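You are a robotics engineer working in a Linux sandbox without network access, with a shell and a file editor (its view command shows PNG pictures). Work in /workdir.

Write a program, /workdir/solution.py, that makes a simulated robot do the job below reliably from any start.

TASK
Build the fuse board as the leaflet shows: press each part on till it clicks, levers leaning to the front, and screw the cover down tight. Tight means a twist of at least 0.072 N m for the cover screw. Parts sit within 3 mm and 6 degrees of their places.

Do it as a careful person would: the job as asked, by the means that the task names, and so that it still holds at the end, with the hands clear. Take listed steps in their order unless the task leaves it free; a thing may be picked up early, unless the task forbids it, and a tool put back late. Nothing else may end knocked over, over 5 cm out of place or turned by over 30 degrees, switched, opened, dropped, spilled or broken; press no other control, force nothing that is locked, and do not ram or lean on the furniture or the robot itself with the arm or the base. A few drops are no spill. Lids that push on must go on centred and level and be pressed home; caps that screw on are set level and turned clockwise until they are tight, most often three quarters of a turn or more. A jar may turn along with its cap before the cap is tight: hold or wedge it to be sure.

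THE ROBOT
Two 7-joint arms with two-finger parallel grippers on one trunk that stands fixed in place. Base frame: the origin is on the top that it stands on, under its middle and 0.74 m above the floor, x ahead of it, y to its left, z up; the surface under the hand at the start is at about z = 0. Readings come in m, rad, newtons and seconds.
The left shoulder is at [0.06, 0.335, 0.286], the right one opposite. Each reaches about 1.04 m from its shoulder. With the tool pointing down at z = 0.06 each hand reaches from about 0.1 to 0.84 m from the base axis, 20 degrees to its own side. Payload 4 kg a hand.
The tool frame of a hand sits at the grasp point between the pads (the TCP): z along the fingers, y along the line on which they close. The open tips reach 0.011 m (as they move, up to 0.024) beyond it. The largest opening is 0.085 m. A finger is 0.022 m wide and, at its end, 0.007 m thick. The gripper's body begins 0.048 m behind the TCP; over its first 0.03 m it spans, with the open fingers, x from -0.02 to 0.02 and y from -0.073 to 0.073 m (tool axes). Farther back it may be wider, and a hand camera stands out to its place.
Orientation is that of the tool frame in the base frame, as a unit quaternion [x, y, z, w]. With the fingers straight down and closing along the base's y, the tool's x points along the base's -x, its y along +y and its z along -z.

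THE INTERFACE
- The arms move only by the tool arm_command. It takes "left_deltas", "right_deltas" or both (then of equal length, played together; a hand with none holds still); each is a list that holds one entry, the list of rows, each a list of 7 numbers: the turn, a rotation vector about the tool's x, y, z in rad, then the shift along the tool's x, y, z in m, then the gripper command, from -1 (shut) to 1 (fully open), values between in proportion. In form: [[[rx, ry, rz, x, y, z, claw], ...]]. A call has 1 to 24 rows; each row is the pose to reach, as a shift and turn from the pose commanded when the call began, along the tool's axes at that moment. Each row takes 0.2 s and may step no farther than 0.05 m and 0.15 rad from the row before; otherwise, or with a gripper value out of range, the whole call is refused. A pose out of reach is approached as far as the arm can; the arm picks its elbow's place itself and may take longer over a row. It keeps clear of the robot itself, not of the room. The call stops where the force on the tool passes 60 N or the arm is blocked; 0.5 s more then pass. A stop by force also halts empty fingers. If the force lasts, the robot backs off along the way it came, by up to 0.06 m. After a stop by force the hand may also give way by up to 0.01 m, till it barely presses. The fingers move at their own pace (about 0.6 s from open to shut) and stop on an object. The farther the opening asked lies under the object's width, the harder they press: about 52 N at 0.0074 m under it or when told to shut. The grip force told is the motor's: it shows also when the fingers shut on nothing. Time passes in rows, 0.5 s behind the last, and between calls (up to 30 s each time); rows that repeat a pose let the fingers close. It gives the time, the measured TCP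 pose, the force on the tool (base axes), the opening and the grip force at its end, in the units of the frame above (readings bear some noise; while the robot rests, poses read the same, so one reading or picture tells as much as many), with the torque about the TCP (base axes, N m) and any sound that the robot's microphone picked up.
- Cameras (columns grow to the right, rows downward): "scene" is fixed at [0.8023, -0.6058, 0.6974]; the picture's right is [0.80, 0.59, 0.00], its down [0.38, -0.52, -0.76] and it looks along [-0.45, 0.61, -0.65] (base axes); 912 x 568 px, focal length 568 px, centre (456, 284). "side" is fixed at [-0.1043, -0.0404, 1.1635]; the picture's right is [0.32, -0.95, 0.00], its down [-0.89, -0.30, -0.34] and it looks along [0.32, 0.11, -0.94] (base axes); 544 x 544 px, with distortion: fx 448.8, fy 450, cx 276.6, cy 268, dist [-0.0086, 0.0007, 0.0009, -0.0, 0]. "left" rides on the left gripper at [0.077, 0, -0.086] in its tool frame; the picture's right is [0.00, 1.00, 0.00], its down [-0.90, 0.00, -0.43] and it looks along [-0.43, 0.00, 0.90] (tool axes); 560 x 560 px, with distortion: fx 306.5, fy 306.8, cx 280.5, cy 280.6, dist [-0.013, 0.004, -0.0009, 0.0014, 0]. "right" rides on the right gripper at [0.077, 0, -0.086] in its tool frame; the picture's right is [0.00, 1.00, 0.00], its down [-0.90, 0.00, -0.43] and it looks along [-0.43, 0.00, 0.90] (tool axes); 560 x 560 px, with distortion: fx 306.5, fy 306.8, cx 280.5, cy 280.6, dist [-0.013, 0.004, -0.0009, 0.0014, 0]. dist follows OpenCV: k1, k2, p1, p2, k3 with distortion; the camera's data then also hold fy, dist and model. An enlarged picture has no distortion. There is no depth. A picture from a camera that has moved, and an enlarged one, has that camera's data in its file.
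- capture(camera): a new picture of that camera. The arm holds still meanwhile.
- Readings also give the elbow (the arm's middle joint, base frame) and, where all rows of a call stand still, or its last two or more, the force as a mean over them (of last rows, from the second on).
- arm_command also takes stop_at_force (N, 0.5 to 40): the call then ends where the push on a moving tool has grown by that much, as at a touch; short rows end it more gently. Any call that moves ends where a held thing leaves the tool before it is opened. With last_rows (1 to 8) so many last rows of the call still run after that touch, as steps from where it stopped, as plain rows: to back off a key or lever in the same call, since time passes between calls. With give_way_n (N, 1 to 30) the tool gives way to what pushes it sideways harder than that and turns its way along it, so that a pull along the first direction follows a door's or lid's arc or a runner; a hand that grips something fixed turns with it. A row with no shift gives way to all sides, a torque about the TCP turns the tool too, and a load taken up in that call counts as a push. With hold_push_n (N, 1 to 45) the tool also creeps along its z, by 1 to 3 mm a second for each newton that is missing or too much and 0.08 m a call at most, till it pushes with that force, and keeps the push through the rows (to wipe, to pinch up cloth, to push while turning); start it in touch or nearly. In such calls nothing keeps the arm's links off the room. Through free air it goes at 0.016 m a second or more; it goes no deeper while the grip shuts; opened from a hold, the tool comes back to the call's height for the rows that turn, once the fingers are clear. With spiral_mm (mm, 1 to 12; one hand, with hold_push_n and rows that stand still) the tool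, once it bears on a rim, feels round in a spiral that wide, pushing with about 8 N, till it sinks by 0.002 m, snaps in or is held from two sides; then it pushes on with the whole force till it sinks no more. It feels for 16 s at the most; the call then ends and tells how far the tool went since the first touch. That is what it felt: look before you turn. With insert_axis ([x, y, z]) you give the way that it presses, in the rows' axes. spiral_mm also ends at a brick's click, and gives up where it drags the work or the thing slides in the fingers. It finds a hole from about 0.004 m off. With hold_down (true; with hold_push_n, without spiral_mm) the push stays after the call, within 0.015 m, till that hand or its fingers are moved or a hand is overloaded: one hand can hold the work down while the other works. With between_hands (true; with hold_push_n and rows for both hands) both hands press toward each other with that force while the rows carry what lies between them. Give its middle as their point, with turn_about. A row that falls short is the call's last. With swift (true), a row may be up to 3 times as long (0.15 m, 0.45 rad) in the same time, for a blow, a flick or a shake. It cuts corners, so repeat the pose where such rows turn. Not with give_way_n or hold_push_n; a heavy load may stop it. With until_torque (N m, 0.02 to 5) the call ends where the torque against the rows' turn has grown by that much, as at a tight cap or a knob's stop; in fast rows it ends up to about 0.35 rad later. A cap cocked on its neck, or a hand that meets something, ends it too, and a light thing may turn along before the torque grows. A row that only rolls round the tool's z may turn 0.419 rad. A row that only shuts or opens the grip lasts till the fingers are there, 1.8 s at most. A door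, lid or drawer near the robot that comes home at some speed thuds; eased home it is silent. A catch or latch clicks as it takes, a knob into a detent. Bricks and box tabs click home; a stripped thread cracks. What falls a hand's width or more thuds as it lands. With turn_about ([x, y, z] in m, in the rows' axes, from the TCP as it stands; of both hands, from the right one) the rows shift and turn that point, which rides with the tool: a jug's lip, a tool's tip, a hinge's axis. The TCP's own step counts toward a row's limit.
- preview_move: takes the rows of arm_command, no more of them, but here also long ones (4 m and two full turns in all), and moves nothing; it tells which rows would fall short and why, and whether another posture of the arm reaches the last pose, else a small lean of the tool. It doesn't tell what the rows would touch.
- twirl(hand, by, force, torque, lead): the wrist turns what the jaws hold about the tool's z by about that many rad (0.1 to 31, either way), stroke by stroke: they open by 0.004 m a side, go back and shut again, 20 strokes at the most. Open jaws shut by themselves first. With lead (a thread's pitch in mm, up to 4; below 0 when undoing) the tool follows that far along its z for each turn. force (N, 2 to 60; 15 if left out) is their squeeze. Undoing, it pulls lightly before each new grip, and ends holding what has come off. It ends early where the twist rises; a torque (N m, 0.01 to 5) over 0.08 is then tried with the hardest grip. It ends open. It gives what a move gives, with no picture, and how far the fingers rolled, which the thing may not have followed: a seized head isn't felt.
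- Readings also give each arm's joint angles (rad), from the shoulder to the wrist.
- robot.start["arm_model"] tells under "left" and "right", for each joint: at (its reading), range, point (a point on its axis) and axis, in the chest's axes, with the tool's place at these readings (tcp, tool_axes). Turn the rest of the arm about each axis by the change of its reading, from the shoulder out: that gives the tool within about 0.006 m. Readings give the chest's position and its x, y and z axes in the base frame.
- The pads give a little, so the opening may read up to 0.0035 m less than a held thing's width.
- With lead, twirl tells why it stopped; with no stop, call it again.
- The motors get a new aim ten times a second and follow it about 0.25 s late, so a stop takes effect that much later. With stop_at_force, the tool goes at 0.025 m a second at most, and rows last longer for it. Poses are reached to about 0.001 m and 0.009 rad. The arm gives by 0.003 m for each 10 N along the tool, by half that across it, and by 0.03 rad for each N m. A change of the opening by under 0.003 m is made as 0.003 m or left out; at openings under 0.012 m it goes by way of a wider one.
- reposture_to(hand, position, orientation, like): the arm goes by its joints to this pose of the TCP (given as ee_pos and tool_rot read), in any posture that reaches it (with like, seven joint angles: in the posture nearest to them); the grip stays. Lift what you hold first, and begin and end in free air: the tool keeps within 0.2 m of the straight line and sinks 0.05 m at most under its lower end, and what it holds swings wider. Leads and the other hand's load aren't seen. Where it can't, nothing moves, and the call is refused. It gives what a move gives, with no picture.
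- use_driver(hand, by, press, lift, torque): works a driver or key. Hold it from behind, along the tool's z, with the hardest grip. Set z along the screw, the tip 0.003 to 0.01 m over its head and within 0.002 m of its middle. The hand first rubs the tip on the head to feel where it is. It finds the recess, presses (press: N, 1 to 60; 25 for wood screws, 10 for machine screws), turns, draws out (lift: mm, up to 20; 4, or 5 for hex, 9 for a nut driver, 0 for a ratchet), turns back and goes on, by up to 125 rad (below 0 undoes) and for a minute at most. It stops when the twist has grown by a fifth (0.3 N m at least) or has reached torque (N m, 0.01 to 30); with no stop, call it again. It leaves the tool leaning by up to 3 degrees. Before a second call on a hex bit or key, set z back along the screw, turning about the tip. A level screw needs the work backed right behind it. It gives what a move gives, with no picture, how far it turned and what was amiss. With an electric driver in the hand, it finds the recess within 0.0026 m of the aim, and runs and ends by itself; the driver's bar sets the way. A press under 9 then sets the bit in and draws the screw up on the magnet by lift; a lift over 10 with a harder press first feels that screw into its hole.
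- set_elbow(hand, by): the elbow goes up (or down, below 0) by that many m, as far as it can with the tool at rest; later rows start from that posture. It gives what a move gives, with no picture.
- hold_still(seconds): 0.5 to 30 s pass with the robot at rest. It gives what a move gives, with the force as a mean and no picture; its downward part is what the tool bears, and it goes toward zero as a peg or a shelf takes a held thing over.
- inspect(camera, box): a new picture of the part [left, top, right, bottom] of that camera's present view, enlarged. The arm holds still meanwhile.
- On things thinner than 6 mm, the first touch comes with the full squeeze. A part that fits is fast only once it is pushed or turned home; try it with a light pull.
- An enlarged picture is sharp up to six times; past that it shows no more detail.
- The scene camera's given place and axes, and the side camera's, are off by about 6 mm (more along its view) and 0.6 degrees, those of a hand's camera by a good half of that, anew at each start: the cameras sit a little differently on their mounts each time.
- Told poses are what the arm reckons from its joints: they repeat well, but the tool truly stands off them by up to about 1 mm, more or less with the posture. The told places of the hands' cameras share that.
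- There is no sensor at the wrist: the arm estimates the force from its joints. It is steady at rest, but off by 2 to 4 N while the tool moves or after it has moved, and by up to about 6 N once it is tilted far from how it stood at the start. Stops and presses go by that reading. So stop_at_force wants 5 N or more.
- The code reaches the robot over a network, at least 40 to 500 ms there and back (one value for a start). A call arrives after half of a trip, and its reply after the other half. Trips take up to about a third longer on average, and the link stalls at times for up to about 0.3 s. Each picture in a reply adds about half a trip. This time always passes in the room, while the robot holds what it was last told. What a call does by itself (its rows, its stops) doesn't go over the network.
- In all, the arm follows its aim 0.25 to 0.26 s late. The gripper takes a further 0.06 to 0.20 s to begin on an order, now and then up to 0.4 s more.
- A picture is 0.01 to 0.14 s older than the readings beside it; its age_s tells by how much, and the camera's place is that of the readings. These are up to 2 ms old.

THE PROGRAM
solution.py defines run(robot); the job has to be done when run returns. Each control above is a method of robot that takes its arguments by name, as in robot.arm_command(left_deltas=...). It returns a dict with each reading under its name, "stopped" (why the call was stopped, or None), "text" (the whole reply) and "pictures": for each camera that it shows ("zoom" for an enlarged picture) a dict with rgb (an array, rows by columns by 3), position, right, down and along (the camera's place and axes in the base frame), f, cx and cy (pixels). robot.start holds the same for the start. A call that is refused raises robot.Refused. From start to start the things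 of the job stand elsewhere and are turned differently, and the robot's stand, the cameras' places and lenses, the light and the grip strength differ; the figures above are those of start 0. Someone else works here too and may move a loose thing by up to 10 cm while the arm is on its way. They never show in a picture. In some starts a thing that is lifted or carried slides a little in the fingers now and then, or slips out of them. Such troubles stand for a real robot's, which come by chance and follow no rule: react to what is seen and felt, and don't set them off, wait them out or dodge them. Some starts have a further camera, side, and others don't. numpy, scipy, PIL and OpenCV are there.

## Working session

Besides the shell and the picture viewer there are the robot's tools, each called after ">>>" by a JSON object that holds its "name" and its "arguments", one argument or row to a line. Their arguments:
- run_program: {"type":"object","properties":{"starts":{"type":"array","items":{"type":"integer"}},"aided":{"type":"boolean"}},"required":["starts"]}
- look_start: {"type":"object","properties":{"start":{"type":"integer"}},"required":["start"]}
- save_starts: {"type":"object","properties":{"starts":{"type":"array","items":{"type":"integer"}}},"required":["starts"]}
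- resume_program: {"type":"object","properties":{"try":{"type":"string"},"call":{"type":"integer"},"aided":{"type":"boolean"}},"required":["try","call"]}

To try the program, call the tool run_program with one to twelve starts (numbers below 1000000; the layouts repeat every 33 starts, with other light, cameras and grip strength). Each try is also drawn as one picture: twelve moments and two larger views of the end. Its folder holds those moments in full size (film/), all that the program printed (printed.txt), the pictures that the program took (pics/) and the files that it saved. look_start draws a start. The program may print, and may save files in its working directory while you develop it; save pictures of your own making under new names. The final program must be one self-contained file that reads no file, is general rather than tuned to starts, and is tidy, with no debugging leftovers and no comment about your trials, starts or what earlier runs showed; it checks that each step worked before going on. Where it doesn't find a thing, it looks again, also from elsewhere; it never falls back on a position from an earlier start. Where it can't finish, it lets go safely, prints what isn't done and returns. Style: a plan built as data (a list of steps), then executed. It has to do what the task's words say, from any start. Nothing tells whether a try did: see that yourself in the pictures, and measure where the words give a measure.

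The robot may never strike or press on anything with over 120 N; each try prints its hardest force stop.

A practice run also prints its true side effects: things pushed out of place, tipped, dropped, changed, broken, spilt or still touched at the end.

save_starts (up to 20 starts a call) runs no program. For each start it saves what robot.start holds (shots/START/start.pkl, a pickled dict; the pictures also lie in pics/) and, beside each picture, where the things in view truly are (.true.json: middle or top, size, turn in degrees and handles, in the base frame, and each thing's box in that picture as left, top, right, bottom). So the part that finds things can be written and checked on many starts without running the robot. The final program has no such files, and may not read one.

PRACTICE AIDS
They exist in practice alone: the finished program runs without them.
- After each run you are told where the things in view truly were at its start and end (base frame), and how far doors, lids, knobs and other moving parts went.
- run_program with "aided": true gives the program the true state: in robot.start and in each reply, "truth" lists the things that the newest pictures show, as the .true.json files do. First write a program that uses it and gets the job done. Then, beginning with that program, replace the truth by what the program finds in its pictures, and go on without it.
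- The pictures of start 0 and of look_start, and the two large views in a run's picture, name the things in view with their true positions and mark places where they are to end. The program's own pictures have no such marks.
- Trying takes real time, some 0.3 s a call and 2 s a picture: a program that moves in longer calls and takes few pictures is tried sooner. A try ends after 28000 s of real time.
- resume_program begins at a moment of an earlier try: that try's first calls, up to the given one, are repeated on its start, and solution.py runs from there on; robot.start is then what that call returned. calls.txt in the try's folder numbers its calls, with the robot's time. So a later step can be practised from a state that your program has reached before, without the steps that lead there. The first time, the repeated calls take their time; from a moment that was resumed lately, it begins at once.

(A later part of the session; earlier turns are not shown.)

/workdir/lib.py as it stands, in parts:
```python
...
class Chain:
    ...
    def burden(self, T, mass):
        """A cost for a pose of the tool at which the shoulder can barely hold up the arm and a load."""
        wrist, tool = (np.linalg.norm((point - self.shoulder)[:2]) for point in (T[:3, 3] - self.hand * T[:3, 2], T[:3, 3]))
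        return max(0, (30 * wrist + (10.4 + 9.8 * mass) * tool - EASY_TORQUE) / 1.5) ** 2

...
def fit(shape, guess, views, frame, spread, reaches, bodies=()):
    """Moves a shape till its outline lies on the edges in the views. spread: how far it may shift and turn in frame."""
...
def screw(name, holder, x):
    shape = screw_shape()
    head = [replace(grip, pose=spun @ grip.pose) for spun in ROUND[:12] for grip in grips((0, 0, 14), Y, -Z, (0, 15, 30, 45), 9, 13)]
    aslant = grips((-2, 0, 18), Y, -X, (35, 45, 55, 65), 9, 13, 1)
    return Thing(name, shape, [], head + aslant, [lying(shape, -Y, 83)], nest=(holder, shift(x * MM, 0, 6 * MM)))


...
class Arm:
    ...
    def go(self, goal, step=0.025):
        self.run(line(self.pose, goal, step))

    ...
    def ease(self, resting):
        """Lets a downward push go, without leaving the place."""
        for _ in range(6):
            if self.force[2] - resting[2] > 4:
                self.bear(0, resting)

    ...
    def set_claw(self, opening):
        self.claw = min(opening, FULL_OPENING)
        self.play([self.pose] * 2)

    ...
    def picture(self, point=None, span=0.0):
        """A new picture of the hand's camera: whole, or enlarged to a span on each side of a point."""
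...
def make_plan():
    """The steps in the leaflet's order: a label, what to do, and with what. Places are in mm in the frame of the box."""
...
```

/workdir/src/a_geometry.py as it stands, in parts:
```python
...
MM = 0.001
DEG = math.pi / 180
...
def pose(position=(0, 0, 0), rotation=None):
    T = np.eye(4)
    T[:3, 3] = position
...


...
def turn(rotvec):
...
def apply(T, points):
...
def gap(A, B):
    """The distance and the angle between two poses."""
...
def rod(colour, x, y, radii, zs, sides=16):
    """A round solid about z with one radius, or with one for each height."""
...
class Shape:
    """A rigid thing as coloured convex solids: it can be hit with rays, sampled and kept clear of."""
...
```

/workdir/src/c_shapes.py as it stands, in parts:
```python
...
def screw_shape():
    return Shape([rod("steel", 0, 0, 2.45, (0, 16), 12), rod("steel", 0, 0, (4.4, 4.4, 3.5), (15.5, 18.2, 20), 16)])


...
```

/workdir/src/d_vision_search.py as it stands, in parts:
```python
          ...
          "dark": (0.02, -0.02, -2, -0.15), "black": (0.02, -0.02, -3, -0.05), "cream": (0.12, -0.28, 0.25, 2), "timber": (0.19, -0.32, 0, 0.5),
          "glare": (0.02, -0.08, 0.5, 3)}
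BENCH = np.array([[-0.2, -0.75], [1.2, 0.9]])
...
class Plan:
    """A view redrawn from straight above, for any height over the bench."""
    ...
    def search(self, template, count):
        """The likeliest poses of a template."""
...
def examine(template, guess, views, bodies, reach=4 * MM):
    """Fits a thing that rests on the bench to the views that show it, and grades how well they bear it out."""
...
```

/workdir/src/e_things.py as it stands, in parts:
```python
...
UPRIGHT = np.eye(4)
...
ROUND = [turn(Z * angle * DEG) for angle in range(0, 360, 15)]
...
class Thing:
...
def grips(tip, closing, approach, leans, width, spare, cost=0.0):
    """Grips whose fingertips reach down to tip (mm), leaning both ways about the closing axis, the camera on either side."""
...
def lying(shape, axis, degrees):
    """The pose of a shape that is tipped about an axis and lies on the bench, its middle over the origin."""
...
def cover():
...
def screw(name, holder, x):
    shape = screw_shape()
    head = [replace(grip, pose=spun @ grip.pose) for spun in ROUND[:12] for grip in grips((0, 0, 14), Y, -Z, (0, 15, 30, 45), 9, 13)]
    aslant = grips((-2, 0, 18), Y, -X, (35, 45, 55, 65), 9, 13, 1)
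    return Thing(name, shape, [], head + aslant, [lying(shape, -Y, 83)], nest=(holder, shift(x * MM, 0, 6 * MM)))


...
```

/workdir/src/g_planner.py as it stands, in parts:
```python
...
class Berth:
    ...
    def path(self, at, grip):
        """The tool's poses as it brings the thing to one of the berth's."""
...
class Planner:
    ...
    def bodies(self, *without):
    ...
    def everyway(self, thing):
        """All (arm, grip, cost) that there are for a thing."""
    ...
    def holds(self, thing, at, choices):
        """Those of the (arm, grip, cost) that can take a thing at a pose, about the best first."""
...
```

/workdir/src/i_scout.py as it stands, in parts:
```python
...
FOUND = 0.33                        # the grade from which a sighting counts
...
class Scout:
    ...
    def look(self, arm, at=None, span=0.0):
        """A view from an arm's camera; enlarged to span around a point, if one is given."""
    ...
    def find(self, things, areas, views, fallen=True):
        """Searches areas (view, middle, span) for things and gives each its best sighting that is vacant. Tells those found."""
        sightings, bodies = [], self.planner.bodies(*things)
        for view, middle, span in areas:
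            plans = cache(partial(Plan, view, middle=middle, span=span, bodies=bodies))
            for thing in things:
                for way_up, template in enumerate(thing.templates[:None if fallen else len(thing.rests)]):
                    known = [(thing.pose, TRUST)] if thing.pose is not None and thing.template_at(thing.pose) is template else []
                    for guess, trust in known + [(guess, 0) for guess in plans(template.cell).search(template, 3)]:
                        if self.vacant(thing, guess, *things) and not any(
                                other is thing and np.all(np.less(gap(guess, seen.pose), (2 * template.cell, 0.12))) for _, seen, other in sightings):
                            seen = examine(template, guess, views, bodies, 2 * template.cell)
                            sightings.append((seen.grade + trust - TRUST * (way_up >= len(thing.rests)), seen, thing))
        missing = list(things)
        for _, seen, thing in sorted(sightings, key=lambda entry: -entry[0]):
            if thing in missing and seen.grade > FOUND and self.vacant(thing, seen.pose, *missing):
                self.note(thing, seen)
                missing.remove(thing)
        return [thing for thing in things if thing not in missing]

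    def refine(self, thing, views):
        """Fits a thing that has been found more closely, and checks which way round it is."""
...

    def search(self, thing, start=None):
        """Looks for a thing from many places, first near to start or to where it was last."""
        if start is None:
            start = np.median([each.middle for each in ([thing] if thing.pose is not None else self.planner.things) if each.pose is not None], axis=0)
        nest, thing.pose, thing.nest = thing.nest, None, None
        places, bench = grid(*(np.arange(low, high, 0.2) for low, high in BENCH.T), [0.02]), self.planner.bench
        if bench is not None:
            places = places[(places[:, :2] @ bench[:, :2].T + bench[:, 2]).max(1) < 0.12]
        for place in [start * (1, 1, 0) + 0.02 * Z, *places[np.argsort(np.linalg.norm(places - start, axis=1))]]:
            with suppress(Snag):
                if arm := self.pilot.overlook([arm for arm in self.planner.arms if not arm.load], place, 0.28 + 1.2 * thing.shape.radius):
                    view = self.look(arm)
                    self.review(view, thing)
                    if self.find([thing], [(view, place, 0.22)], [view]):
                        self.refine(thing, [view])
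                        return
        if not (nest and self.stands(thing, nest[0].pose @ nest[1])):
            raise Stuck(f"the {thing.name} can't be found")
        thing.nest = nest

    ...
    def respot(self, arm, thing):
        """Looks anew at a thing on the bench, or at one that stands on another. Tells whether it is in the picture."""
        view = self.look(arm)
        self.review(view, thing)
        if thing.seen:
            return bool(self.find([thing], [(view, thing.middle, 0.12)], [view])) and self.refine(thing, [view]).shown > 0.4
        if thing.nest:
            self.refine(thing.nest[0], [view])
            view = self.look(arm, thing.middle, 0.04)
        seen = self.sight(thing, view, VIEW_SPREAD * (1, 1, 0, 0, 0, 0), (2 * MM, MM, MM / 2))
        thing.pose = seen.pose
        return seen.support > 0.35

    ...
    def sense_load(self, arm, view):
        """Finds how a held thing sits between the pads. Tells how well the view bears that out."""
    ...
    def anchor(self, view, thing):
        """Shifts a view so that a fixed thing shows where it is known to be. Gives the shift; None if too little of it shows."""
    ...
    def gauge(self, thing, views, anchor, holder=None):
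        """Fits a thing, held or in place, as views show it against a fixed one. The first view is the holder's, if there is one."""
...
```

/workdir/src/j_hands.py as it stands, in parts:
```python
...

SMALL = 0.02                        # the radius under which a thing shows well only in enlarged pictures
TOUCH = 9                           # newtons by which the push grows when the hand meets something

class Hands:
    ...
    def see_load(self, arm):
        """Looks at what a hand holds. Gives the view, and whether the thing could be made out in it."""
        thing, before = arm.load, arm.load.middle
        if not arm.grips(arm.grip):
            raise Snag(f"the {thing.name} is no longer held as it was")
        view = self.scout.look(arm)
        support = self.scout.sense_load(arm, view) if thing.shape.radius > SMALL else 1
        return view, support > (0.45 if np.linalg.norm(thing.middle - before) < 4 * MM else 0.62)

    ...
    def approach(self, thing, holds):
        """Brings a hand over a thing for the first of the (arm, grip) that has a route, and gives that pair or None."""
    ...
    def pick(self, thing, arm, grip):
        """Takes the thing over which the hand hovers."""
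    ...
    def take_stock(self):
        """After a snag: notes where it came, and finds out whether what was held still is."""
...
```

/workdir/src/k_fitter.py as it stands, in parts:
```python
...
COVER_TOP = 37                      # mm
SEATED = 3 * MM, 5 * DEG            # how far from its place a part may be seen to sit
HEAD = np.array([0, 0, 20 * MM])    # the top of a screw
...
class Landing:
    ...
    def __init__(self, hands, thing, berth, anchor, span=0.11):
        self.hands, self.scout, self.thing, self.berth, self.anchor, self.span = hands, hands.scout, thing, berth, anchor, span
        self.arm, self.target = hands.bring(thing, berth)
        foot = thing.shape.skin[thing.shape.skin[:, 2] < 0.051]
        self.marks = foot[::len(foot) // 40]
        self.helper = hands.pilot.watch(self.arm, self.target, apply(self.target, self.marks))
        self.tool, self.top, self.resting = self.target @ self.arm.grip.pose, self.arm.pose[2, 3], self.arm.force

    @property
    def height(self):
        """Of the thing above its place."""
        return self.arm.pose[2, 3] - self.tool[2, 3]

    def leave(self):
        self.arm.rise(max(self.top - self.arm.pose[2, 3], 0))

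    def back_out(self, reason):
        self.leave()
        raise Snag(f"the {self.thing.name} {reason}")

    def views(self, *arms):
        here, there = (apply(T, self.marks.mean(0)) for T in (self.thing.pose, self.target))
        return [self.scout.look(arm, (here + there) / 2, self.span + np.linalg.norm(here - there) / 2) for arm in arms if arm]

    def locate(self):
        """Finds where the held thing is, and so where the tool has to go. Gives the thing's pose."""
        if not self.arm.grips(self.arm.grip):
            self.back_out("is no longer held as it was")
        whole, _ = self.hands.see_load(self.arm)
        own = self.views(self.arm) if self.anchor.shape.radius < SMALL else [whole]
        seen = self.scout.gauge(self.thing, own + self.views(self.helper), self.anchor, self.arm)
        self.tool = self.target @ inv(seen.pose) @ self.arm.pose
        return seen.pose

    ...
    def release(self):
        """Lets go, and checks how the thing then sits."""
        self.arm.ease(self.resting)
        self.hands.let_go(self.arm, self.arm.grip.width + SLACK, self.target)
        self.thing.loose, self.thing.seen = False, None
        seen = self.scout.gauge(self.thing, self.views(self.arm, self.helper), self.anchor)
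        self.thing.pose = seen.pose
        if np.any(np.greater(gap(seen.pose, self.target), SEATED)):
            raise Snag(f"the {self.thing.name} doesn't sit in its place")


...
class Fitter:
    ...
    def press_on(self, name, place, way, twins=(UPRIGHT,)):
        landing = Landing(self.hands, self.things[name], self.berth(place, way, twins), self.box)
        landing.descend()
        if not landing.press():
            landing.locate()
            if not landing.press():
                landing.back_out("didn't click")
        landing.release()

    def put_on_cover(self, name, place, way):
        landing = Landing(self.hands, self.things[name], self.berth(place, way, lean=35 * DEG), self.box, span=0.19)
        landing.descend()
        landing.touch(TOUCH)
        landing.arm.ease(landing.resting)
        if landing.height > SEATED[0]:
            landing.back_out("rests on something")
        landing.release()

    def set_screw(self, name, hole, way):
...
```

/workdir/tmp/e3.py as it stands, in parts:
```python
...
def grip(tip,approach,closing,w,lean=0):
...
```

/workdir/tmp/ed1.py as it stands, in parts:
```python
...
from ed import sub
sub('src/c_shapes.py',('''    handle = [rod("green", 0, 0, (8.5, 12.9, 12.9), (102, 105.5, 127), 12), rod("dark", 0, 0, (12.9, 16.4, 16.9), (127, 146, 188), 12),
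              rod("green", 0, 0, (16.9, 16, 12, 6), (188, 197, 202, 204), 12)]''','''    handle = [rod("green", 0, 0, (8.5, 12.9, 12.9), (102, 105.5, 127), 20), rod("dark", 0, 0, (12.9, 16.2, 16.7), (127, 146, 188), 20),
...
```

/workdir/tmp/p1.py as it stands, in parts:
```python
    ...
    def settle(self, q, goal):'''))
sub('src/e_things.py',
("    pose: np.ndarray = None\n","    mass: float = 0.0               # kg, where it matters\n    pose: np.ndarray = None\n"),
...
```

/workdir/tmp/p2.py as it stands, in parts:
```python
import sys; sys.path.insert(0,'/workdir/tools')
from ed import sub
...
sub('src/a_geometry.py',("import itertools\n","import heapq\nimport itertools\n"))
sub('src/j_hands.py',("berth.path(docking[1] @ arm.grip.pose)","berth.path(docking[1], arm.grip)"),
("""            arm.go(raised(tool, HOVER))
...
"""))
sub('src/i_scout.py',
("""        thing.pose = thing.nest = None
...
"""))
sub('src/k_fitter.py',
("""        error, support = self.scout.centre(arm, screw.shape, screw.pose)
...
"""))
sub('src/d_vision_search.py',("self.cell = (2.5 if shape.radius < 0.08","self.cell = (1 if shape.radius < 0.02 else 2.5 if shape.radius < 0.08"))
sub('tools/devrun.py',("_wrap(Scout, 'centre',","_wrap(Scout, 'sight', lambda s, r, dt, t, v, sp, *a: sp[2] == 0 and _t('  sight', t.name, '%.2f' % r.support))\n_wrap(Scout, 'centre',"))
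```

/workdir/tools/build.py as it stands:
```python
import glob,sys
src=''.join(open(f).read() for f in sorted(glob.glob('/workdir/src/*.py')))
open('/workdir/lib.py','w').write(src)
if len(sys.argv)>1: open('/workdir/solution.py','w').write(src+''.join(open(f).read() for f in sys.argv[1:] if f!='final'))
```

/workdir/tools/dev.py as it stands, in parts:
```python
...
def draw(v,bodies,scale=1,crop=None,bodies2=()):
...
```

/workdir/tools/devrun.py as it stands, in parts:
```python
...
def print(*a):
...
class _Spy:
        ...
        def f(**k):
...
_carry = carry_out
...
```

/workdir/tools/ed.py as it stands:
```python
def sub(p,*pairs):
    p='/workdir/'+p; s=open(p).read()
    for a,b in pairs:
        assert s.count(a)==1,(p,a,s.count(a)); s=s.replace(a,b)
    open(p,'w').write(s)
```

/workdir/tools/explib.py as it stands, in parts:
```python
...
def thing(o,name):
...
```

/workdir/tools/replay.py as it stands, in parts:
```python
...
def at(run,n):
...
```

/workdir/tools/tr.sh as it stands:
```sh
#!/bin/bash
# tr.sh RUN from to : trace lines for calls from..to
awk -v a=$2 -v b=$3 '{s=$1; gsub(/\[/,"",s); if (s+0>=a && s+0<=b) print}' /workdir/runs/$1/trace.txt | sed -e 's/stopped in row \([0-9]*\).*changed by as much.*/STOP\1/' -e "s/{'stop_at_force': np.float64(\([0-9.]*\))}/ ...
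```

```bash
cd /workdir && for r in 043_start4 043_start10 042_start0; do a=$(grep "STEP 14" runs/$r/trace.txt | sed 's/\[\([0-9]*\).*/\1/'); W=150 tools/tr.sh $r $((a-12)) $a | grep -v look; echo; done
```

```text
[757 1431s] l mv 1 [304.6 184.5 159.8] F [0. -0.7 -5.7] op 55.4 g 52.2
[758 1432s] l mv 1 [304.7 185.3 161. ] F [0. -0.8 -5.9] op 55.4 g 52.0
[759 1435s] l mv 15 saf9 [305.1 185.1 102.8] F [1. -0.1 -3.6] op 55.4 g 52.2
[760 1435s] in hand 0.5s cover support 0.83 [-0.2 -0. 0.6] [0.1 -0.1 -0.1]
[761 1435s] gauge 0.79 [-1. 0. 5.] [0.7 0.3 0. ] anch None [-0. -0.3 0.2] true [0.6 -0.7 5. ]
[762 1439s] l mv 1 [305.8 184.6 101.3] F [0.2 0.5 -4.5] op 55.4 g 52.6
[763 1439s] in hand 0.5s cover support 0.83 [-0.2 -0.1 0.6] [0.1 -0.1 -0.1]
[764 1439s] gauge 0.80 [-0. -0.1 3.9] [-0.1 0.3 0. ] anch None [0.3 -0.4 0. ] true [0.6 -0.7 3. ]
[765 1442s] l mv 6 saf9 [305.9 184.7 97.5] F [0.2 0.8 -5.8] op 55.4 g 52.0 STOP6
[766 1444s] l mv 2 [306. 184.7 97.5] F [-0.5 1.2 0.1] op 63.4 g 0.1
[767 1445s] l mv 4 [305.4 184.8 157.5] F [0.2 1.3 -3.6] op 63.4 g 0.0
[769 1445s] ## seat 0.77 [0.1 0.9 0.2] [0.7 -0. 0. ] anch None [0.3 -0.3 0.2] true [0.6 0.3 0. ]
[769 1445s] ## STEP 14 set the left screw in its hole

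[680 1156s] l mv 1 [255.2 134.1 160.9] F [0.3 0.1 -6.1] op 55.5 g 53.8
[681 1156s] l mv 1 [254. 133.8 161.4] F [0.7 -0.1 -6.2] op 55.5 g 53.7
[682 1157s] l mv 1 [253.8 133.9 161.3] F [0.8 -0.2 -6.2] op 55.5 g 53.5
[683 1158s] l mv 1 [254.5 133.1 160.6] F [0.9 -0.1 -5.9] op 55.5 g 53.2
[684 1159s] l mv 1 [254.6 134.1 161.2] F [-0.1 -0.6 -6.2] op 55.5 g 53.0
[685 1163s] l mv 15 saf9 [254.7 134. 102.3] F [-1.4 -0.6 -4.6] op 55.5 g 53.6
[686 1163s] in hand 0.6s cover support 0.76 [-1.2 -0.6 0.1] [-0.2 0. -0.1]
[687 1163s] gauge 0.85 [0.1 0.3 4.2] [0.7 0. -0.1] anch None [0.2 0.6 0.1] true [0.1 -0.4 4. ]
[688 1166s] l mv 7 saf9 [254.2 133.4 98.5] F [-1.4 -0.8 -4.8] op 55.5 g 53.1 STOP7
[689 1168s] l mv 2 [254.3 133.4 98.4] F [-1.7 0.1 -1.6] op 63.3 g 0.1
[690 1170s] l mv 4 [253.9 133.6 158.4] F [0.2 -0.7 -2.6] op 63.3 g 0.0
[692 1170s] ## seat 0.85 [0.8 -0.8 -0.5] [0.2 -0.2 -0.1] anch None [0.4 0.5 0. ] true [0.1 -0.4 0. ]
[692 1170s] ## STEP 14 set the left screw in its hole

[691 1273s] l mv 1 [304.9 184. 107.5] F [0.2 -1. -5.4] op 55.7 g 51.9
[692 1274s] l mv 1 [305.6 184.5 107.9] F [0.4 -0.9 -4.7] op 55.7 g 52.1
[693 1275s] l mv 1 [305.1 185.5 107.6] F [-0.7 -1.8 -3.4] op 55.7 g 51.1
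[694 1276s] l mv 1 [304.8 183.9 108.2] F [-1.2 -1.6 -4.6] op 55.7 g 51.9
[695 1276s] in hand 0.5s cover support 0.83 [-0.5 0.5 -4.9] [0.2 -0.3 0.1]
[696 1276s] gauge 0.78 [0.9 -0. 4.9] [0.1 0. 0.1] anch [-1. 0.1 -0.4] [-0.2 -0.2 0.3] true [1.3 -0.4 4. ]
[697 1279s] l mv 1 [304.9 185.5 106.4] F [-0.7 -1.4 -3. ] op 55.7 g 51.9
[698 1280s] l mv 1 [305.3 184.6 107.7] F [-0.6 -1.4 -4.5] op 55.7 g 51.9
[699 1282s] l mv 7 saf9 [305. 184.8 103.2] F [-1.7 -0.9 -2.9] op 55.7 g 51.8 STOP7
[700 1284s] l mv 2 [305.2 184.6 103.2] F [-0.3 -1. 0.3] op 63.1 g 0.0
[701 1286s] l mv 4 [305. 184.3 163.4] F [-1.9 -1.4 -0.1] op 63.1 g 0.0
[703 1286s] ## seat 0.85 [-0.1 0.2 -0.4] [0.1 -0.1 0.3] anch None [-0.5 -0.2 0.1] true [0.3 0.6 0. ]
[703 1286s] ## STEP 14 set the left screw in its hole
```

```bash
cd /workdir && cat > tmp/p3.py <<'E'
import sys; sys.path.insert(0,'/workdir/tools')
from ed import sub
sub('src/k_fitter.py',
("""        \"\"\"Lets go, and checks how the thing then sits.\"\"\"
""",""),
("""        seen = self.scout.gauge(self.thing, self.views(self.arm, self.helper), self.anchor)
        self.thing.pose = seen.pose
        if np.any(np.greater(gap(seen.pose, self.target), SEATED)):
""","""
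    def check_seat(self):
        self.thing.pose = self.scout.gauge(self.thing, self.views(self.arm, self.helper), self.anchor).pose
        if np.any(np.greater(gap(self.thing.pose, self.target), SEATED)):
"""),
("""        landing.arm.ease(landing.resting)
        if landing.height > SEATED[0]:
            landing.back_out("rests on something")
        landing.release()
""","""        landing.release()
        landing.check_seat()
"""),
("SEATED = 3 * MM, 5 * DEG   ","SEATED = 3 * MM, 2 * DEG   "),("how far from its place a part may be seen to sit","how far from its place the cover may be seen to sit"))
E
python tmp/p3.py; cat > tmp/x9.py <<'E'


def experiment(f, robot):
    plan = make_plan(); screw = f.things['left screw']
    hold = f.hands.approach(screw, (h[:2] for h in f.planner.holds(screw, screw.pose, f.planner.everyway(screw))))
    f.hands.pick(screw, *hold); arm = hold[0]
    arm.go(pose(f.box.pose[:3, :3] @ (0.0, -0.045, 0)) @ arm.pose)
    arm.set_claw(30); arm.claw = 0; arm.set_claw(0)
    for label, action, arguments in plan[14:16]:
        print('STEP', label); _carry(f, action, arguments)
E
echo "dict(resume=('043_start4',14),exp=1,echo=1)" > tmp/cfg.txt; python tools/build.py tools/devrun.py tmp/x9.py
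```

```text
(no output)
```

>>> {"name": "resume_program", "arguments": {
  "try": "043_start4",
  "call": 769,
  "aided": true
}}

```text
start 4: the program ran to its end; ended at 1900 s after 136 calls; force stops 0; side effects: none; picture: runs/044_start4/film.png
truly, at the start (base frame, m): fuse board cover middle [0.394, 0.519, 0.025], turned -83.0 degrees; blank module middle [0.457, 0.025, 0.036], turned -74.0 degrees; green breaker middle [0.128, -0.06, 0.041], turned -110.0 degrees; yellow breaker middle [0.141, -0.256, 0.041], turned -100.0 degrees; grey breaker middle [0.281, -0.232, 0.041], turned -107.0 degrees; blue breaker middle [0.251, -0.06, 0.041], turned -76.0 degrees; purple breaker middle [0.157, -0.144, 0.041], turned -91.0 degrees; earth leakage trip middle [0.013, -0.152, 0.018], turned 71.0 degrees; surge module middle [0.349, -0.182, 0.037], turned -84.0 degrees; main isolator middle [0.364, -0.035, 0.018], turned -157.0 degrees; busbar middle [0.12, 0.44, 0.01], turned 68.0 degrees; green terminal bar middle [0.419, -0.258, 0.008], turned 169.0 degrees; blue terminal bar middle [0.561, -0.143, 0.008], turned 59.0 degrees; green screwdriver middle [0.466, 0.236, 0.015], turned -95.0 degrees; leaflet middle [0.629, 0.134, 0.133], turned -91.0 degrees
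truly, at the end (base frame, m): fuse board cover middle [0.316, 0.185, 0.065], turned -90.0 degrees; blank module middle [0.306, 0.275, 0.045], turned -90.0 degrees; green breaker middle [0.306, 0.257, 0.05], turned -90.0 degrees; yellow breaker middle [0.305, 0.239, 0.05], turned -90.0 degrees; grey breaker middle [0.306, 0.221, 0.05], turned -90.0 degrees; blue breaker middle [0.306, 0.203, 0.05], turned -90.0 degrees; purple breaker middle [0.306, 0.185, 0.05], turned -90.0 degrees; earth leakage trip middle [0.305, 0.159, 0.05], turned -90.0 degrees; surge module middle [0.305, 0.131, 0.046], turned -90.0 degrees; main isolator middle [0.305, 0.104, 0.05], turned -90.0 degrees; busbar middle [0.263, 0.212, 0.061], turned -90.0 degrees; green terminal bar middle [0.381, 0.243, 0.043], turned -90.0 degrees; blue terminal bar middle [0.381, 0.127, 0.043], turned -90.0 degrees; cover screw middle [0.18, 0.398, 0.01], turned -90.0 degrees
STEP set the left screw in its hole
  the left screw is no longer held as it was
  the left screw is not as it was
  the left screw is not as it was
  no way to take the left screw is found
  the left screw is not as it was
  the left screw is not as it was
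  the left screw is not as it was
  the left screw is not as it was
  the left screw is not as it was
  the left screw is not as it was
STUCK it went wrong too often
```

```bash
cd /workdir; W=170 tools/tr.sh 044_start4 769 850 | grep -v "mv [0-9]* .* q \[" | head -90; grep -n "check_seat" src/k_fitter.py
```

```text
[771 1451s] l mv 4 [622.6 447.3 536.6] F [-1. -0.9 -0.9] op 63.4 g 0.0
[772 1454s] l reposture_to 0 [622.5 448.5 535.5] F [-0.2 1.4 0.3] op 63.4 g 0.1 q [-0.2 0.2 0. 1. -0. 1.3 0. ]
[773 1457s] approach 0.3s ('right', 9, 0.09, 15)
[774 1457s] look right 0
[775 1457s] look right 1
[775 1457s] sight left screw 0.76
[776 1459s] r mv 1 [224.3 394.9 105.7] F [-0.8 -1.2 0.3] op 22.4 g 0.0
[777 1463s] r mv 15 saf9 [224.2 395.5 45.3] F [-0.5 0.3 0.2] op 22.4 g 0.0
[778 1464s] r mv 2 [224.2 395.5 45.3] F [-0.6 0.3 0.7] op 8.9 g 52.5
[779 1466s] r mv 5 [224.9 395.6 106. ] F [-0.1 0.3 0. ] op 8.9 g 52.4
[780 1466s] look right 2
[781 1468s] r mv 2 [179.5 395.2 106.6] F [0.1 -0.2 -0.3] op 8.9 g 52.5
[782 1470s] r mv 2 [179.8 395.5 106.3] F [-0.1 0. -0.6] op 29.7 g 0.1
[783 1471s] r mv 2 [179.8 395.4 106.3] F [-0.1 -0.1 -0.6] op 0.0 g 42.9
[783 1471s] ## STEP set the left screw in its hole
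[784 1482s] r mv 6 [316.6 305.2 147.7] F [-0.7 -0.7 -1.1] op 0.0 g 41.9
[784 1482s] ## the left screw is no longer held as it was
[785 1484s] l mv 2 [622.6 448.3 535.3] F [-0.3 1.5 0.3] op 63.4 g 0.0
[786 1485s] r mv 2 [316.4 305.4 147.5] F [-0.8 -0.7 -1.2] op 0.0 g 43.0
[787 1486s] r mv 2 [316.4 305.4 147.5] F [-0.7 -0.7 -1.2] op 85.1 g 0.1
[790 1494s] r mv 3 [622.6 -447.5 535.6] F [-2. -0.3 1.1] op 85.1 g 0.2
[792 1499s] l mv 5 [347.6 252.7 217.6] F [2. 0.9 0.4] op 63.4 g 0.0
[793 1499s] look left 3
[793 1499s] find 0.5s left screw:NONE
[794 1501s] l mv 4 [431.6 193.3 216.8] F [-2.3 1.5 -0.6] op 63.4 g 0.2
[795 1501s] look left 4
[795 1501s] find 0.4s left screw:NONE
[797 1506s] l mv 5 [622.6 448.9 536. ] F [-1.4 -1.1 -0.4] op 63.4 g 0.1
[800 1513s] look right 5
[800 1513s] find 0.4s left screw:NONE
[805 1526s] look left 6
[805 1526s] find 0.4s left screw:NONE
[809 1536s] look left 7
[809 1536s] find 0.4s left screw:0.38@[174.2 393.5 3.6]
[811 1554s] approach 2.8s ('left', 9, 1.49, 28)
[812 1554s] look left 8
[812 1554s] find 0.2s left screw:0.42@[174.8 394.2 3.6]
[812 1554s] ## the left screw is not as it was
[813 1555s] l mv 2 [185.2 401.3 89.2] F [1.5 1.5 0.1] op 21.5 g 0.1
[814 1556s] r mv 2 [623.7 -446.2 534.8] F [-2.6 -0.2 -0.3] op 85.1 g 0.0
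[817 1573s] l mv 4 [177.9 396.7 87.5] F [2. 0. -3.3] op 21.5 g 0.1
[817 1573s] approach 0.9s ('left', 9, 1.49, 42)
[818 1573s] look left 9
[818 1573s] find 0.2s left screw:0.38@[179.4 395.3 3.6]
[818 1573s] ## the left screw is not as it was
[819 1574s] l mv 2 [177.9 396.8 87.5] F [2. 0. -3.3] op 21.5 g 0.1
[820 1575s] r mv 2 [623.7 -446.2 534.8] F [-2.6 -0.2 -0.3] op 85.1 g 0.1
[820 1575s] approach 0.1s None
[825 1595s] look left 10
[825 1595s] find 0.4s left screw:NONE
[829 1605s] look left 11
[829 1605s] find 0.5s left screw:NONE
[831 1611s] l mv 4 [622.7 447.9 535.5] F [-3. 1.1 -1.5] op 21.5 g 0.1
[834 1617s] look right 12
[834 1617s] find 0.4s left screw:NONE
[839 1630s] look left 13
[839 1630s] find 0.4s left screw:0.40@[-90. 413.9 3.6]
[839 1630s] ## no way to take the left screw is found
[840 1632s] l mv 2 [-31.6 506.7 216.5] F [0.4 0.5 1.4] op 21.5 g 0.1
[841 1634s] r mv 2 [622.1 -449.7 537.8] F [-0.8 -0.7 0.9] op 85.1 g 0.2
[843 1653s] route 1.1s NONE
[843 1653s] route 1.3s NONE
[843 1653s] route 1.0s NONE
[843 1653s] route 1.1s NONE
[847 1669s] approach 8.5s ('left', 9, 1.49, 42)
[848 1669s] look left 14
[848 1669s] find 0.2s left screw:0.36@[-161.5 304.3 3.6]
[848 1669s] ## the left screw is not as it was
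[849 1671s] l mv 2 [-90.2 416.7 86.7] F [0. 1.9 -1.4] op 21.5 g 0.0
[850 1673s] r mv 2 [622.1 -449.6 537.9] F [-0.7 -0.8 0.9] op 22.4 g 0.1
[850 1673s] route 3.2s NONE
101:    def check_seat(self):
212:        landing.check_seat()
```

```bash
cd /workdir && cat > tmp/d6.py <<'E'
import sys; sys.path.insert(0,'/workdir/tools')
from replay import *
run=sys.argv[1]; ims=[]
for n in map(int,sys.argv[2:]):
    f,a,v,T=at(run,n); p=np.array([.18,.398,.01]) if n<13 else np.array([-.09,.414,0])
    ims.append(draw(v,[],3,(p,170)))
    print(n,[ (k,t['centre'],t.get('tilt'),t['size']) for k,t in T.items() if 'screw' in k and 'driver' not in k])
cv2.imwrite('tmp/o.png',np.hstack(ims))
E
python tmp/d6.py 044_start4 7 8 9 13
```

```text
7 [('cover screw', [0.18, 0.398, 0.01], 0, [0.009, 0.009, 0.02])]
8 [('cover screw', [0.18, 0.398, 0.01], 0, [0.009, 0.009, 0.02])]
9 [('cover screw', [0.18, 0.398, 0.01], 0, [0.009, 0.009, 0.02])]
13 [('cover screw', [0.18, 0.398, 0.01], 0, [0.009, 0.009, 0.02])]
```

View /workdir/tmp/o.png

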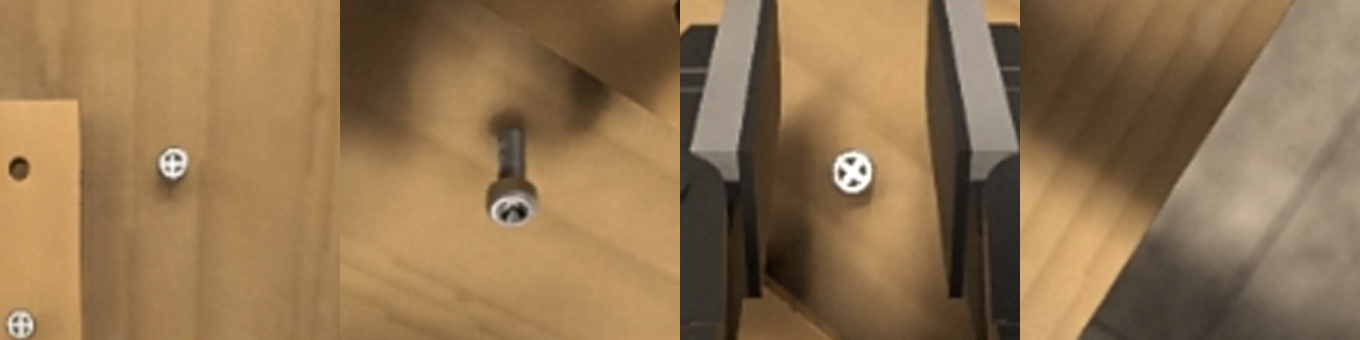

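```bash
cd /workdir && python - <<'E'
import sys; sys.path.insert(0,'/workdir/tools')
from ed import sub
sub('src/e_things.py',("""    return Thing(name, shape, [], head + aslant, [lying(shape, -Y, 83)], nest=""","""    shank = [replace(grip, pose=spun @ grip.pose) for spun in ROUND[:12:3] for grip in grips((0, 0, 10), Y, Z, (0,), 5, 14, 3)]
    return Thing(name, shape, [], head + aslant + shank, [lying(shape, -Y, 83), UPRIGHT, lying(shape, Y, 180)], nest="""))
E
cat > tmp/d7.py <<'E'
import sys; sys.path.insert(0,'/workdir/tools')
from replay import *
run=sys.argv[1]
for n in map(int,sys.argv[2:]):
    f,a,v,T=at(run,n); t=f.things['left screw']; bodies=f.planner.bodies(t)
    mid=v.pose[:3,3]-v.pose[:3,2]*v.pose[2,3]/v.pose[2,2]
    pl=Plan(v,0.001,mid,0.22,bodies); t0=time.time(); out=[]
    for k,tp in enumerate(t.templates):
        for g in pl.search(tp,3):
            s=examine(tp,g,[v],bodies,2*tp.cell); r=fit(t.shape,s.pose,[v],s.pose,np.zeros(6)+1e-6,(MM,),bodies)
            out.append('%d:%s %.2f/%.2f'%(k,(apply(s.pose,t.shape.middle)[:2]*1000).round().astype(int),s.grade,r.support))
    print(n,'%.1fs'%(time.time()-t0),' '.join(out))
E
python tmp/d7.py 044_start4 3 4 5 6 7 8 9 10 11 12 13 14
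```

```text
3 0.7s 0:[443 326] 0.00/0.00 0:[435 334] 0.00/0.00 0:[190 326] 0.00/0.93 1:[196 331] 0.00/0.93 1:[196 331] 0.00/0.75 1:[196 331] 0.00/0.93 2:[583 348] 0.00/0.00 2:[583 348] 0.00/0.00 2:[583 348] 0.00/0.00
4 0.6s 0:[243  21] 0.00/0.00 0:[235  29] 0.00/0.00 0:[651 348] 0.00/0.00 1:[296  17] 0.00/0.00 1:[295  17] 0.00/0.00 1:[296  17] 0.00/0.00 2:[290 326] 0.00/0.00 2:[291 326] 0.00/0.00 2:[291 326] 0.00/0.00
5 0.7s 0:[342  19] 0.00/0.00 0:[358  46] 0.00/0.00 0:[374  18] 0.00/0.00 1:[344  16] 0.00/0.00 1:[344  16] 0.00/0.00 1:[344  16] 0.00/0.00 2:[351   4] 0.00/0.00 2:[351   4] 0.00/0.00 2:[351   5] 0.00/0.00
6 0.7s 0:[420 187] 0.38/0.47 0:[417 285] 0.00/0.00 0:[418 259] 0.00/0.41 1:[536 346] 0.45/0.46 1:[535 345] 0.51/0.47 1:[535 346] 0.50/0.49 2:[417 291] 0.00/0.00 2:[417 291] 0.00/0.00 2:[417 291] 0.00/0.00
7 0.7s 0:[172 393] 0.33/0.51 0:[286 619] 0.00/0.00 0:[185 394] 0.32/0.48 1:[180 397] 0.66/0.75 1:[180 397] 0.65/0.76 1:[180 397] 0.63/0.75 2:[179 395] 0.60/0.67 2:[179 395] 0.59/0.69 2:[179 395] 0.57/0.70
8 0.6s 0:[159 161] 0.00/0.00 0:[159 156] 0.00/0.00 0:[190 158] 0.00/0.00 1:[179 397] 0.67/0.76 1:[179 397] 0.66/0.75 1:[179 397] 0.57/0.76 2:[168 388] 0.21/0.40 2:[168 388] 0.25/0.44 2:[182 399] 0.49/0.62
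9 0.6s 0:[-88 381] 0.22/0.25 0:[-88 376] 0.34/0.39 0:[-88 381] 0.21/0.25 1:[180 398] 0.54/0.66 1:[180 398] 0.51/0.66 1:[180 398] 0.52/0.66 2:[180 398] 0.60/0.77 2:[180 398] 0.59/0.79 2:[180 398] 0.60/0.77
10 0.8s 0:[222 306] 0.39/0.58 0:[222 132] 0.30/0.48 0:[222 303] 0.35/0.55 1:[180 398] 0.66/0.80 1:[180 398] 0.67/0.78 1:[180 398] 0.70/0.80 2:[180 398] 0.72/0.84 2:[180 398] 0.76/0.85 2:[180 398] 0.71/0.85
11 0.8s 0:[235 335] 0.09/0.53 0:[369 332] 0.10/0.63 0:[237 332] 0.10/0.59 1:[180 398] 0.58/0.68 1:[180 398] 0.57/0.67 1:[181 398] 0.58/0.68 2:[180 395] 0.54/0.60 2:[180 395] 0.57/0.65 2:[179 395] 0.51/0.66
12 0.7s 0:[374  19] 0.00/0.00 0:[359  45] 0.00/0.00 0:[382  27] 0.00/0.00 1:[344  16] 0.00/0.00 1:[344  16] 0.00/0.00 1:[344  17] 0.00/0.00 2:[351   5] 0.00/0.00 2:[351   5] 0.00/0.00 2:[351   5] 0.00/0.00
13 0.8s 0:[-90 414] 0.40/0.40 0:[-89 391] 0.26/0.26 0:[-90 409] 0.38/0.38 1:[-89 559] 0.27/0.31 1:[-89 558] 0.28/0.30 1:[-127  498] 0.29/0.30 2:[-91 415] 0.20/0.20 2:[-91 414] 0.22/0.23 2:[-118  402] 0.19/0.21
14 0.7s 0:[-221  437] 0.27/0.31 0:[-161  399] 0.17/0.18 0:[-227  443] 0.31/0.30 1:[ 10 359] 0.31/0.27 1:[ 10 360] 0.30/0.32 1:[ 10 359] 0.30/0.26 2:[-182  319] 0.24/0.25 2:[-156  391] 0.19/0.18 2:[-173  351] 0.17/0.18
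```

```bash
cd /workdir && python - <<'E'
import sys; sys.path.insert(0,'/workdir/tools')
from ed import sub
sub('src/e_things.py',("""    shank = [replace(grip, pose=spun @ grip.pose) for spun in ROUND[:12:3] for grip in grips((0, 0, 10), Y, Z, (0,), 5, 14, 3)]
    return Thing(name, shape, [], head + aslant + shank, [lying(shape, -Y, 83), UPRIGHT, lying(shape, Y, 180)], nest=""","""    return Thing(name, shape, [], head + aslant, [lying(shape, -Y, 83), UPRIGHT], nest="""),
("""    @property
    def middle(self):
""","""    @property
    def small(self):
        \"\"\"Whether it shows well only in enlarged pictures.\"\"\"
        return self.shape.radius < 0.02

    @property
    def middle(self):
"""))
sub('src/j_hands.py',("SMALL = 0.02                        # the radius under which a thing shows well only in enlarged pictures\n",""),
("self.scout.sense_load(arm, view) if thing.shape.radius > SMALL else 1","1 if thing.small else self.scout.sense_load(arm, view)"))
sub('src/k_fitter.py',("if self.anchor.shape.radius < SMALL else","if self.anchor.small else"))
sub('src/c_shapes.py',('''Shape([rod("steel", 0, 0, 2.45, (0, 16), 12), rod("steel", 0, 0, (4.4''','''Shape([rod("metal", 0, 0, 2.45, (0, 16), 12), rod("metal", 0, 0, (4.4'''))
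sub('src/d_vision_search.py',('"glare": (0.02, -0.08, 0.5, 3)}','"glare": (0.02, -0.08, 0.5, 3), "metal": (0.04, -0.08, -3, 3)}'))
sub('src/i_scout.py',("plans(template.cell).search(template, 3)","plans(template.cell).search(template, 8 if thing.small else 3)"),
("""                    if self.find([thing], [(view, place, 0.22)], [view]):
                        self.refine(thing, [view])
                        return
""","""                    if self.find([thing], [(view, place, 0.22)], [view]) and self.confirm(arm, thing, view):
                        return
                    thing.pose = None
"""),
("""    def search(self, thing, start=None):
""","""    def confirm(self, arm, thing, view):
        \"\"\"Fits a thing that has just been found in a view more closely; a small one has to hold good in an enlarged picture.\"\"\"
        if not thing.small:
            return self.refine(thing, [view]).shown > 0.4
        zoom = self.look(arm, thing.middle, 0.04)
        return bool(self.find([thing], [(zoom, thing.middle, 0.024)], [zoom])) and thing.seen.grade > 1.4 * FOUND

    def search(self, thing, start=None):
"""),
("and self.refine(thing, [view]).shown > 0.4\n        if thing.nest","and self.confirm(arm, thing, view)\n        if thing.nest"))
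E
cat > tmp/x9.py <<'E'


def experiment(f, robot):
    plan = make_plan()
    for k, name in enumerate(('left screw', 'right screw')):
        screw = f.things[name]
        hold = f.hands.approach(screw, (h[:2] for h in f.planner.holds(screw, screw.pose, f.planner.everyway(screw))))
        f.hands.pick(screw, *hold); arm = hold[0]
        arm.go(pose(f.box.pose[:3, :3] @ (0.0, -0.045, 0)) @ arm.pose @ turn(Y * (0.5 if k == 0 else 0.0)))
        arm.set_claw(30); arm.claw = 0; arm.set_claw(0)
        f.hands.take_stock()
        label, action, arguments = plan[14 + k]
        print('STEP', label); _carry(f, action, arguments)
E
python tools/build.py tools/devrun.py tmp/x9.py
```

```text
(no output)
```

>>> {"name": "resume_program", "arguments": {
  "try": "043_start4",
  "call": 769,
  "aided": true
}}

```text
start 4: the program ran to its end; ended at 1736 s after 102 calls; force stops 0; side effects: none; picture: runs/045_start4/film.png
truly, at the start (base frame, m): fuse board cover middle [0.394, 0.519, 0.025], turned -83.0 degrees; blank module middle [0.457, 0.025, 0.036], turned -74.0 degrees; green breaker middle [0.128, -0.06, 0.041], turned -110.0 degrees; yellow breaker middle [0.141, -0.256, 0.041], turned -100.0 degrees; grey breaker middle [0.281, -0.232, 0.041], turned -107.0 degrees; blue breaker middle [0.251, -0.06, 0.041], turned -76.0 degrees; purple breaker middle [0.157, -0.144, 0.041], turned -91.0 degrees; earth leakage trip middle [0.013, -0.152, 0.018], turned 71.0 degrees; surge module middle [0.349, -0.182, 0.037], turned -84.0 degrees; main isolator middle [0.364, -0.035, 0.018], turned -157.0 degrees; busbar middle [0.12, 0.44, 0.01], turned 68.0 degrees; green terminal bar middle [0.419, -0.258, 0.008], turned 169.0 degrees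; blue terminal bar middle [0.561, -0.143, 0.008], turned 59.0 degrees; green screwdriver middle [0.466, 0.236, 0.015], turned -95.0 degrees; leaflet middle [0.629, 0.134, 0.133], turned -91.0 degrees
truly, at the end (base frame, m): fuse board cover middle [0.316, 0.185, 0.065], turned -90.0 degrees; blank module middle [0.306, 0.275, 0.045], turned -90.0 degrees; green breaker middle [0.306, 0.257, 0.05], turned -90.0 degrees; yellow breaker middle [0.305, 0.239, 0.05], turned -90.0 degrees; grey breaker middle [0.306, 0.221, 0.05], turned -90.0 degrees; blue breaker middle [0.306, 0.203, 0.05], turned -90.0 degrees; purple breaker middle [0.306, 0.185, 0.05], turned -90.0 degrees; earth leakage trip middle [0.305, 0.159, 0.05], turned -90.0 degrees; surge module middle [0.305, 0.131, 0.046], turned -90.0 degrees; main isolator middle [0.305, 0.104, 0.05], turned -90.0 degrees; cover screw middle [0.225, 0.442, 0.016], turned -90.0 degrees; cover screw middle [0.183, 0.4, 0.003], turned -142.0 degrees
STEP set the left screw in its hole
  no way to take the left screw is found
  the left screw is not as it was
  no way to take the left screw is found
  no way to take the left screw is found
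  the left screw is not as it was
  no way to take the left screw is found
  no way to take the left screw is found
  no way to take the left screw is found
  no way to take the left screw is found
  no way to take the left screw is found
STUCK it went wrong too often
```

```bash
cd /workdir && W=170 tools/tr.sh 045_start4 783 830 | grep -v "mv [0-9]* " | head -50; cat > tmp/d6.py <<'E'
import sys; sys.path.insert(0,'/workdir/tools')
from replay import *
run=sys.argv[1]; ims=[]
for n in map(int,sys.argv[2:]):
    f,a,v,T=at(run,n+1); t=f.things['left screw']; P=t.pose; f,a,v,T=at(run,n); p=np.array([.183,.4,.003])
    ims.append(draw(v,[(t.shape,P)] if P is not None else [],3 if v.focal[0]<400 else 0.8,(p,170)))
cv2.imwrite('tmp/o.png',np.hstack(ims))
E
python tmp/d6.py 045_start4 3 4 5 6
```

```text
[792 1488s] look left 3
[792 1488s] find 0.9s left screw:0.79@[182.8 399.2 3.6]
[793 1488s] look left 4
[793 1488s] find 0.4s left screw:0.60@[182.9 399.6 3.6]
[793 1488s] ## STEP set the left screw in its hole
[793 1488s] approach 0.1s None
[797 1510s] look left 5
[797 1510s] find 0.7s left screw:0.54@[181.8 400. 3.6]
[798 1510s] look left 6
[798 1510s] find 0.4s left screw:0.57@[183.7 394.2 10. ]
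[798 1510s] ## no way to take the left screw is found
[805 1537s] approach 0.5s ('right', 9, 0.09, 15)
[806 1537s] look right 7
[806 1537s] find 0.5s left screw:0.64@[182.6 399.8 3.6]
[807 1537s] look right 8
[807 1537s] find 0.3s left screw:0.57@[182.5 399.5 3.6]
[807 1537s] ## the left screw is not as it was
[809 1541s] approach 0.1s None
[815 1564s] look left 9
[815 1564s] find 0.7s left screw:0.71@[182.4 399.8 3.6]
[816 1564s] look left 10
[816 1564s] find 0.3s left screw:0.57@[182.6 399.7 3.6]
[816 1564s] ## no way to take the left screw is found
[818 1568s] approach 0.1s None
[822 1589s] look left 11
[822 1589s] find 0.7s left screw:0.52@[182.2 393.2 10. ]
[823 1589s] look left 12
[823 1589s] find 0.4s left screw:0.56@[182.2 393.9 10. ]
[823 1589s] ## no way to take the left screw is found
[830 1616s] approach 0.6s ('right', 9, 0.09, 15)
```

View /workdir/tmp/o.png

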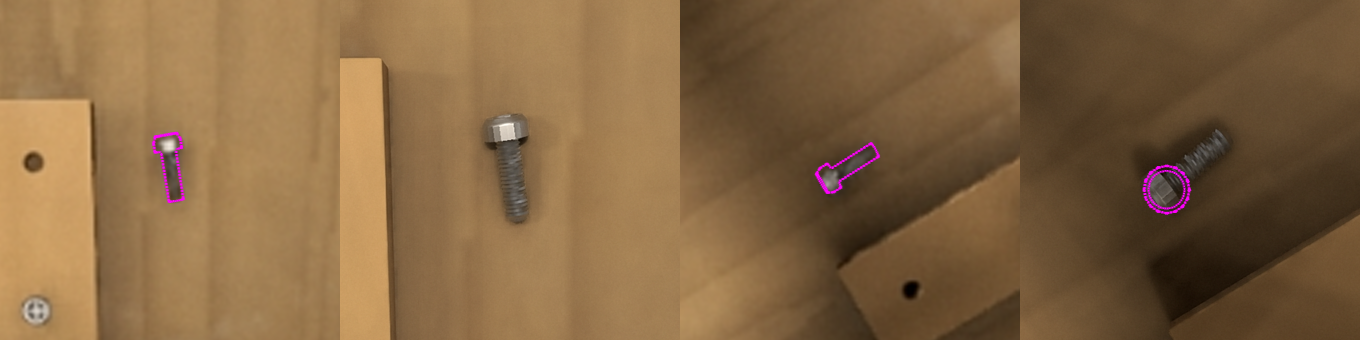

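```bash
cd /workdir && python - <<'E'
import sys; sys.path.insert(0,'/workdir/tools')
from ed import sub
sub('src/e_things.py',("""    aslant = grips((-2, 0, 18), Y, -X, (35, 45, 55, 65), 9, 13, 1)
""","""    aslant = [grip for spare in (13, 5) for grip in grips((-2, 0, 18), Y, -X, (35, 45, 55, 65), 9, spare, 2 - spare / 13)]
"""))
E
echo "dict()" > tmp/cfg.txt; python tools/build.py tools/devrun.py
```

```text
(no output)
```

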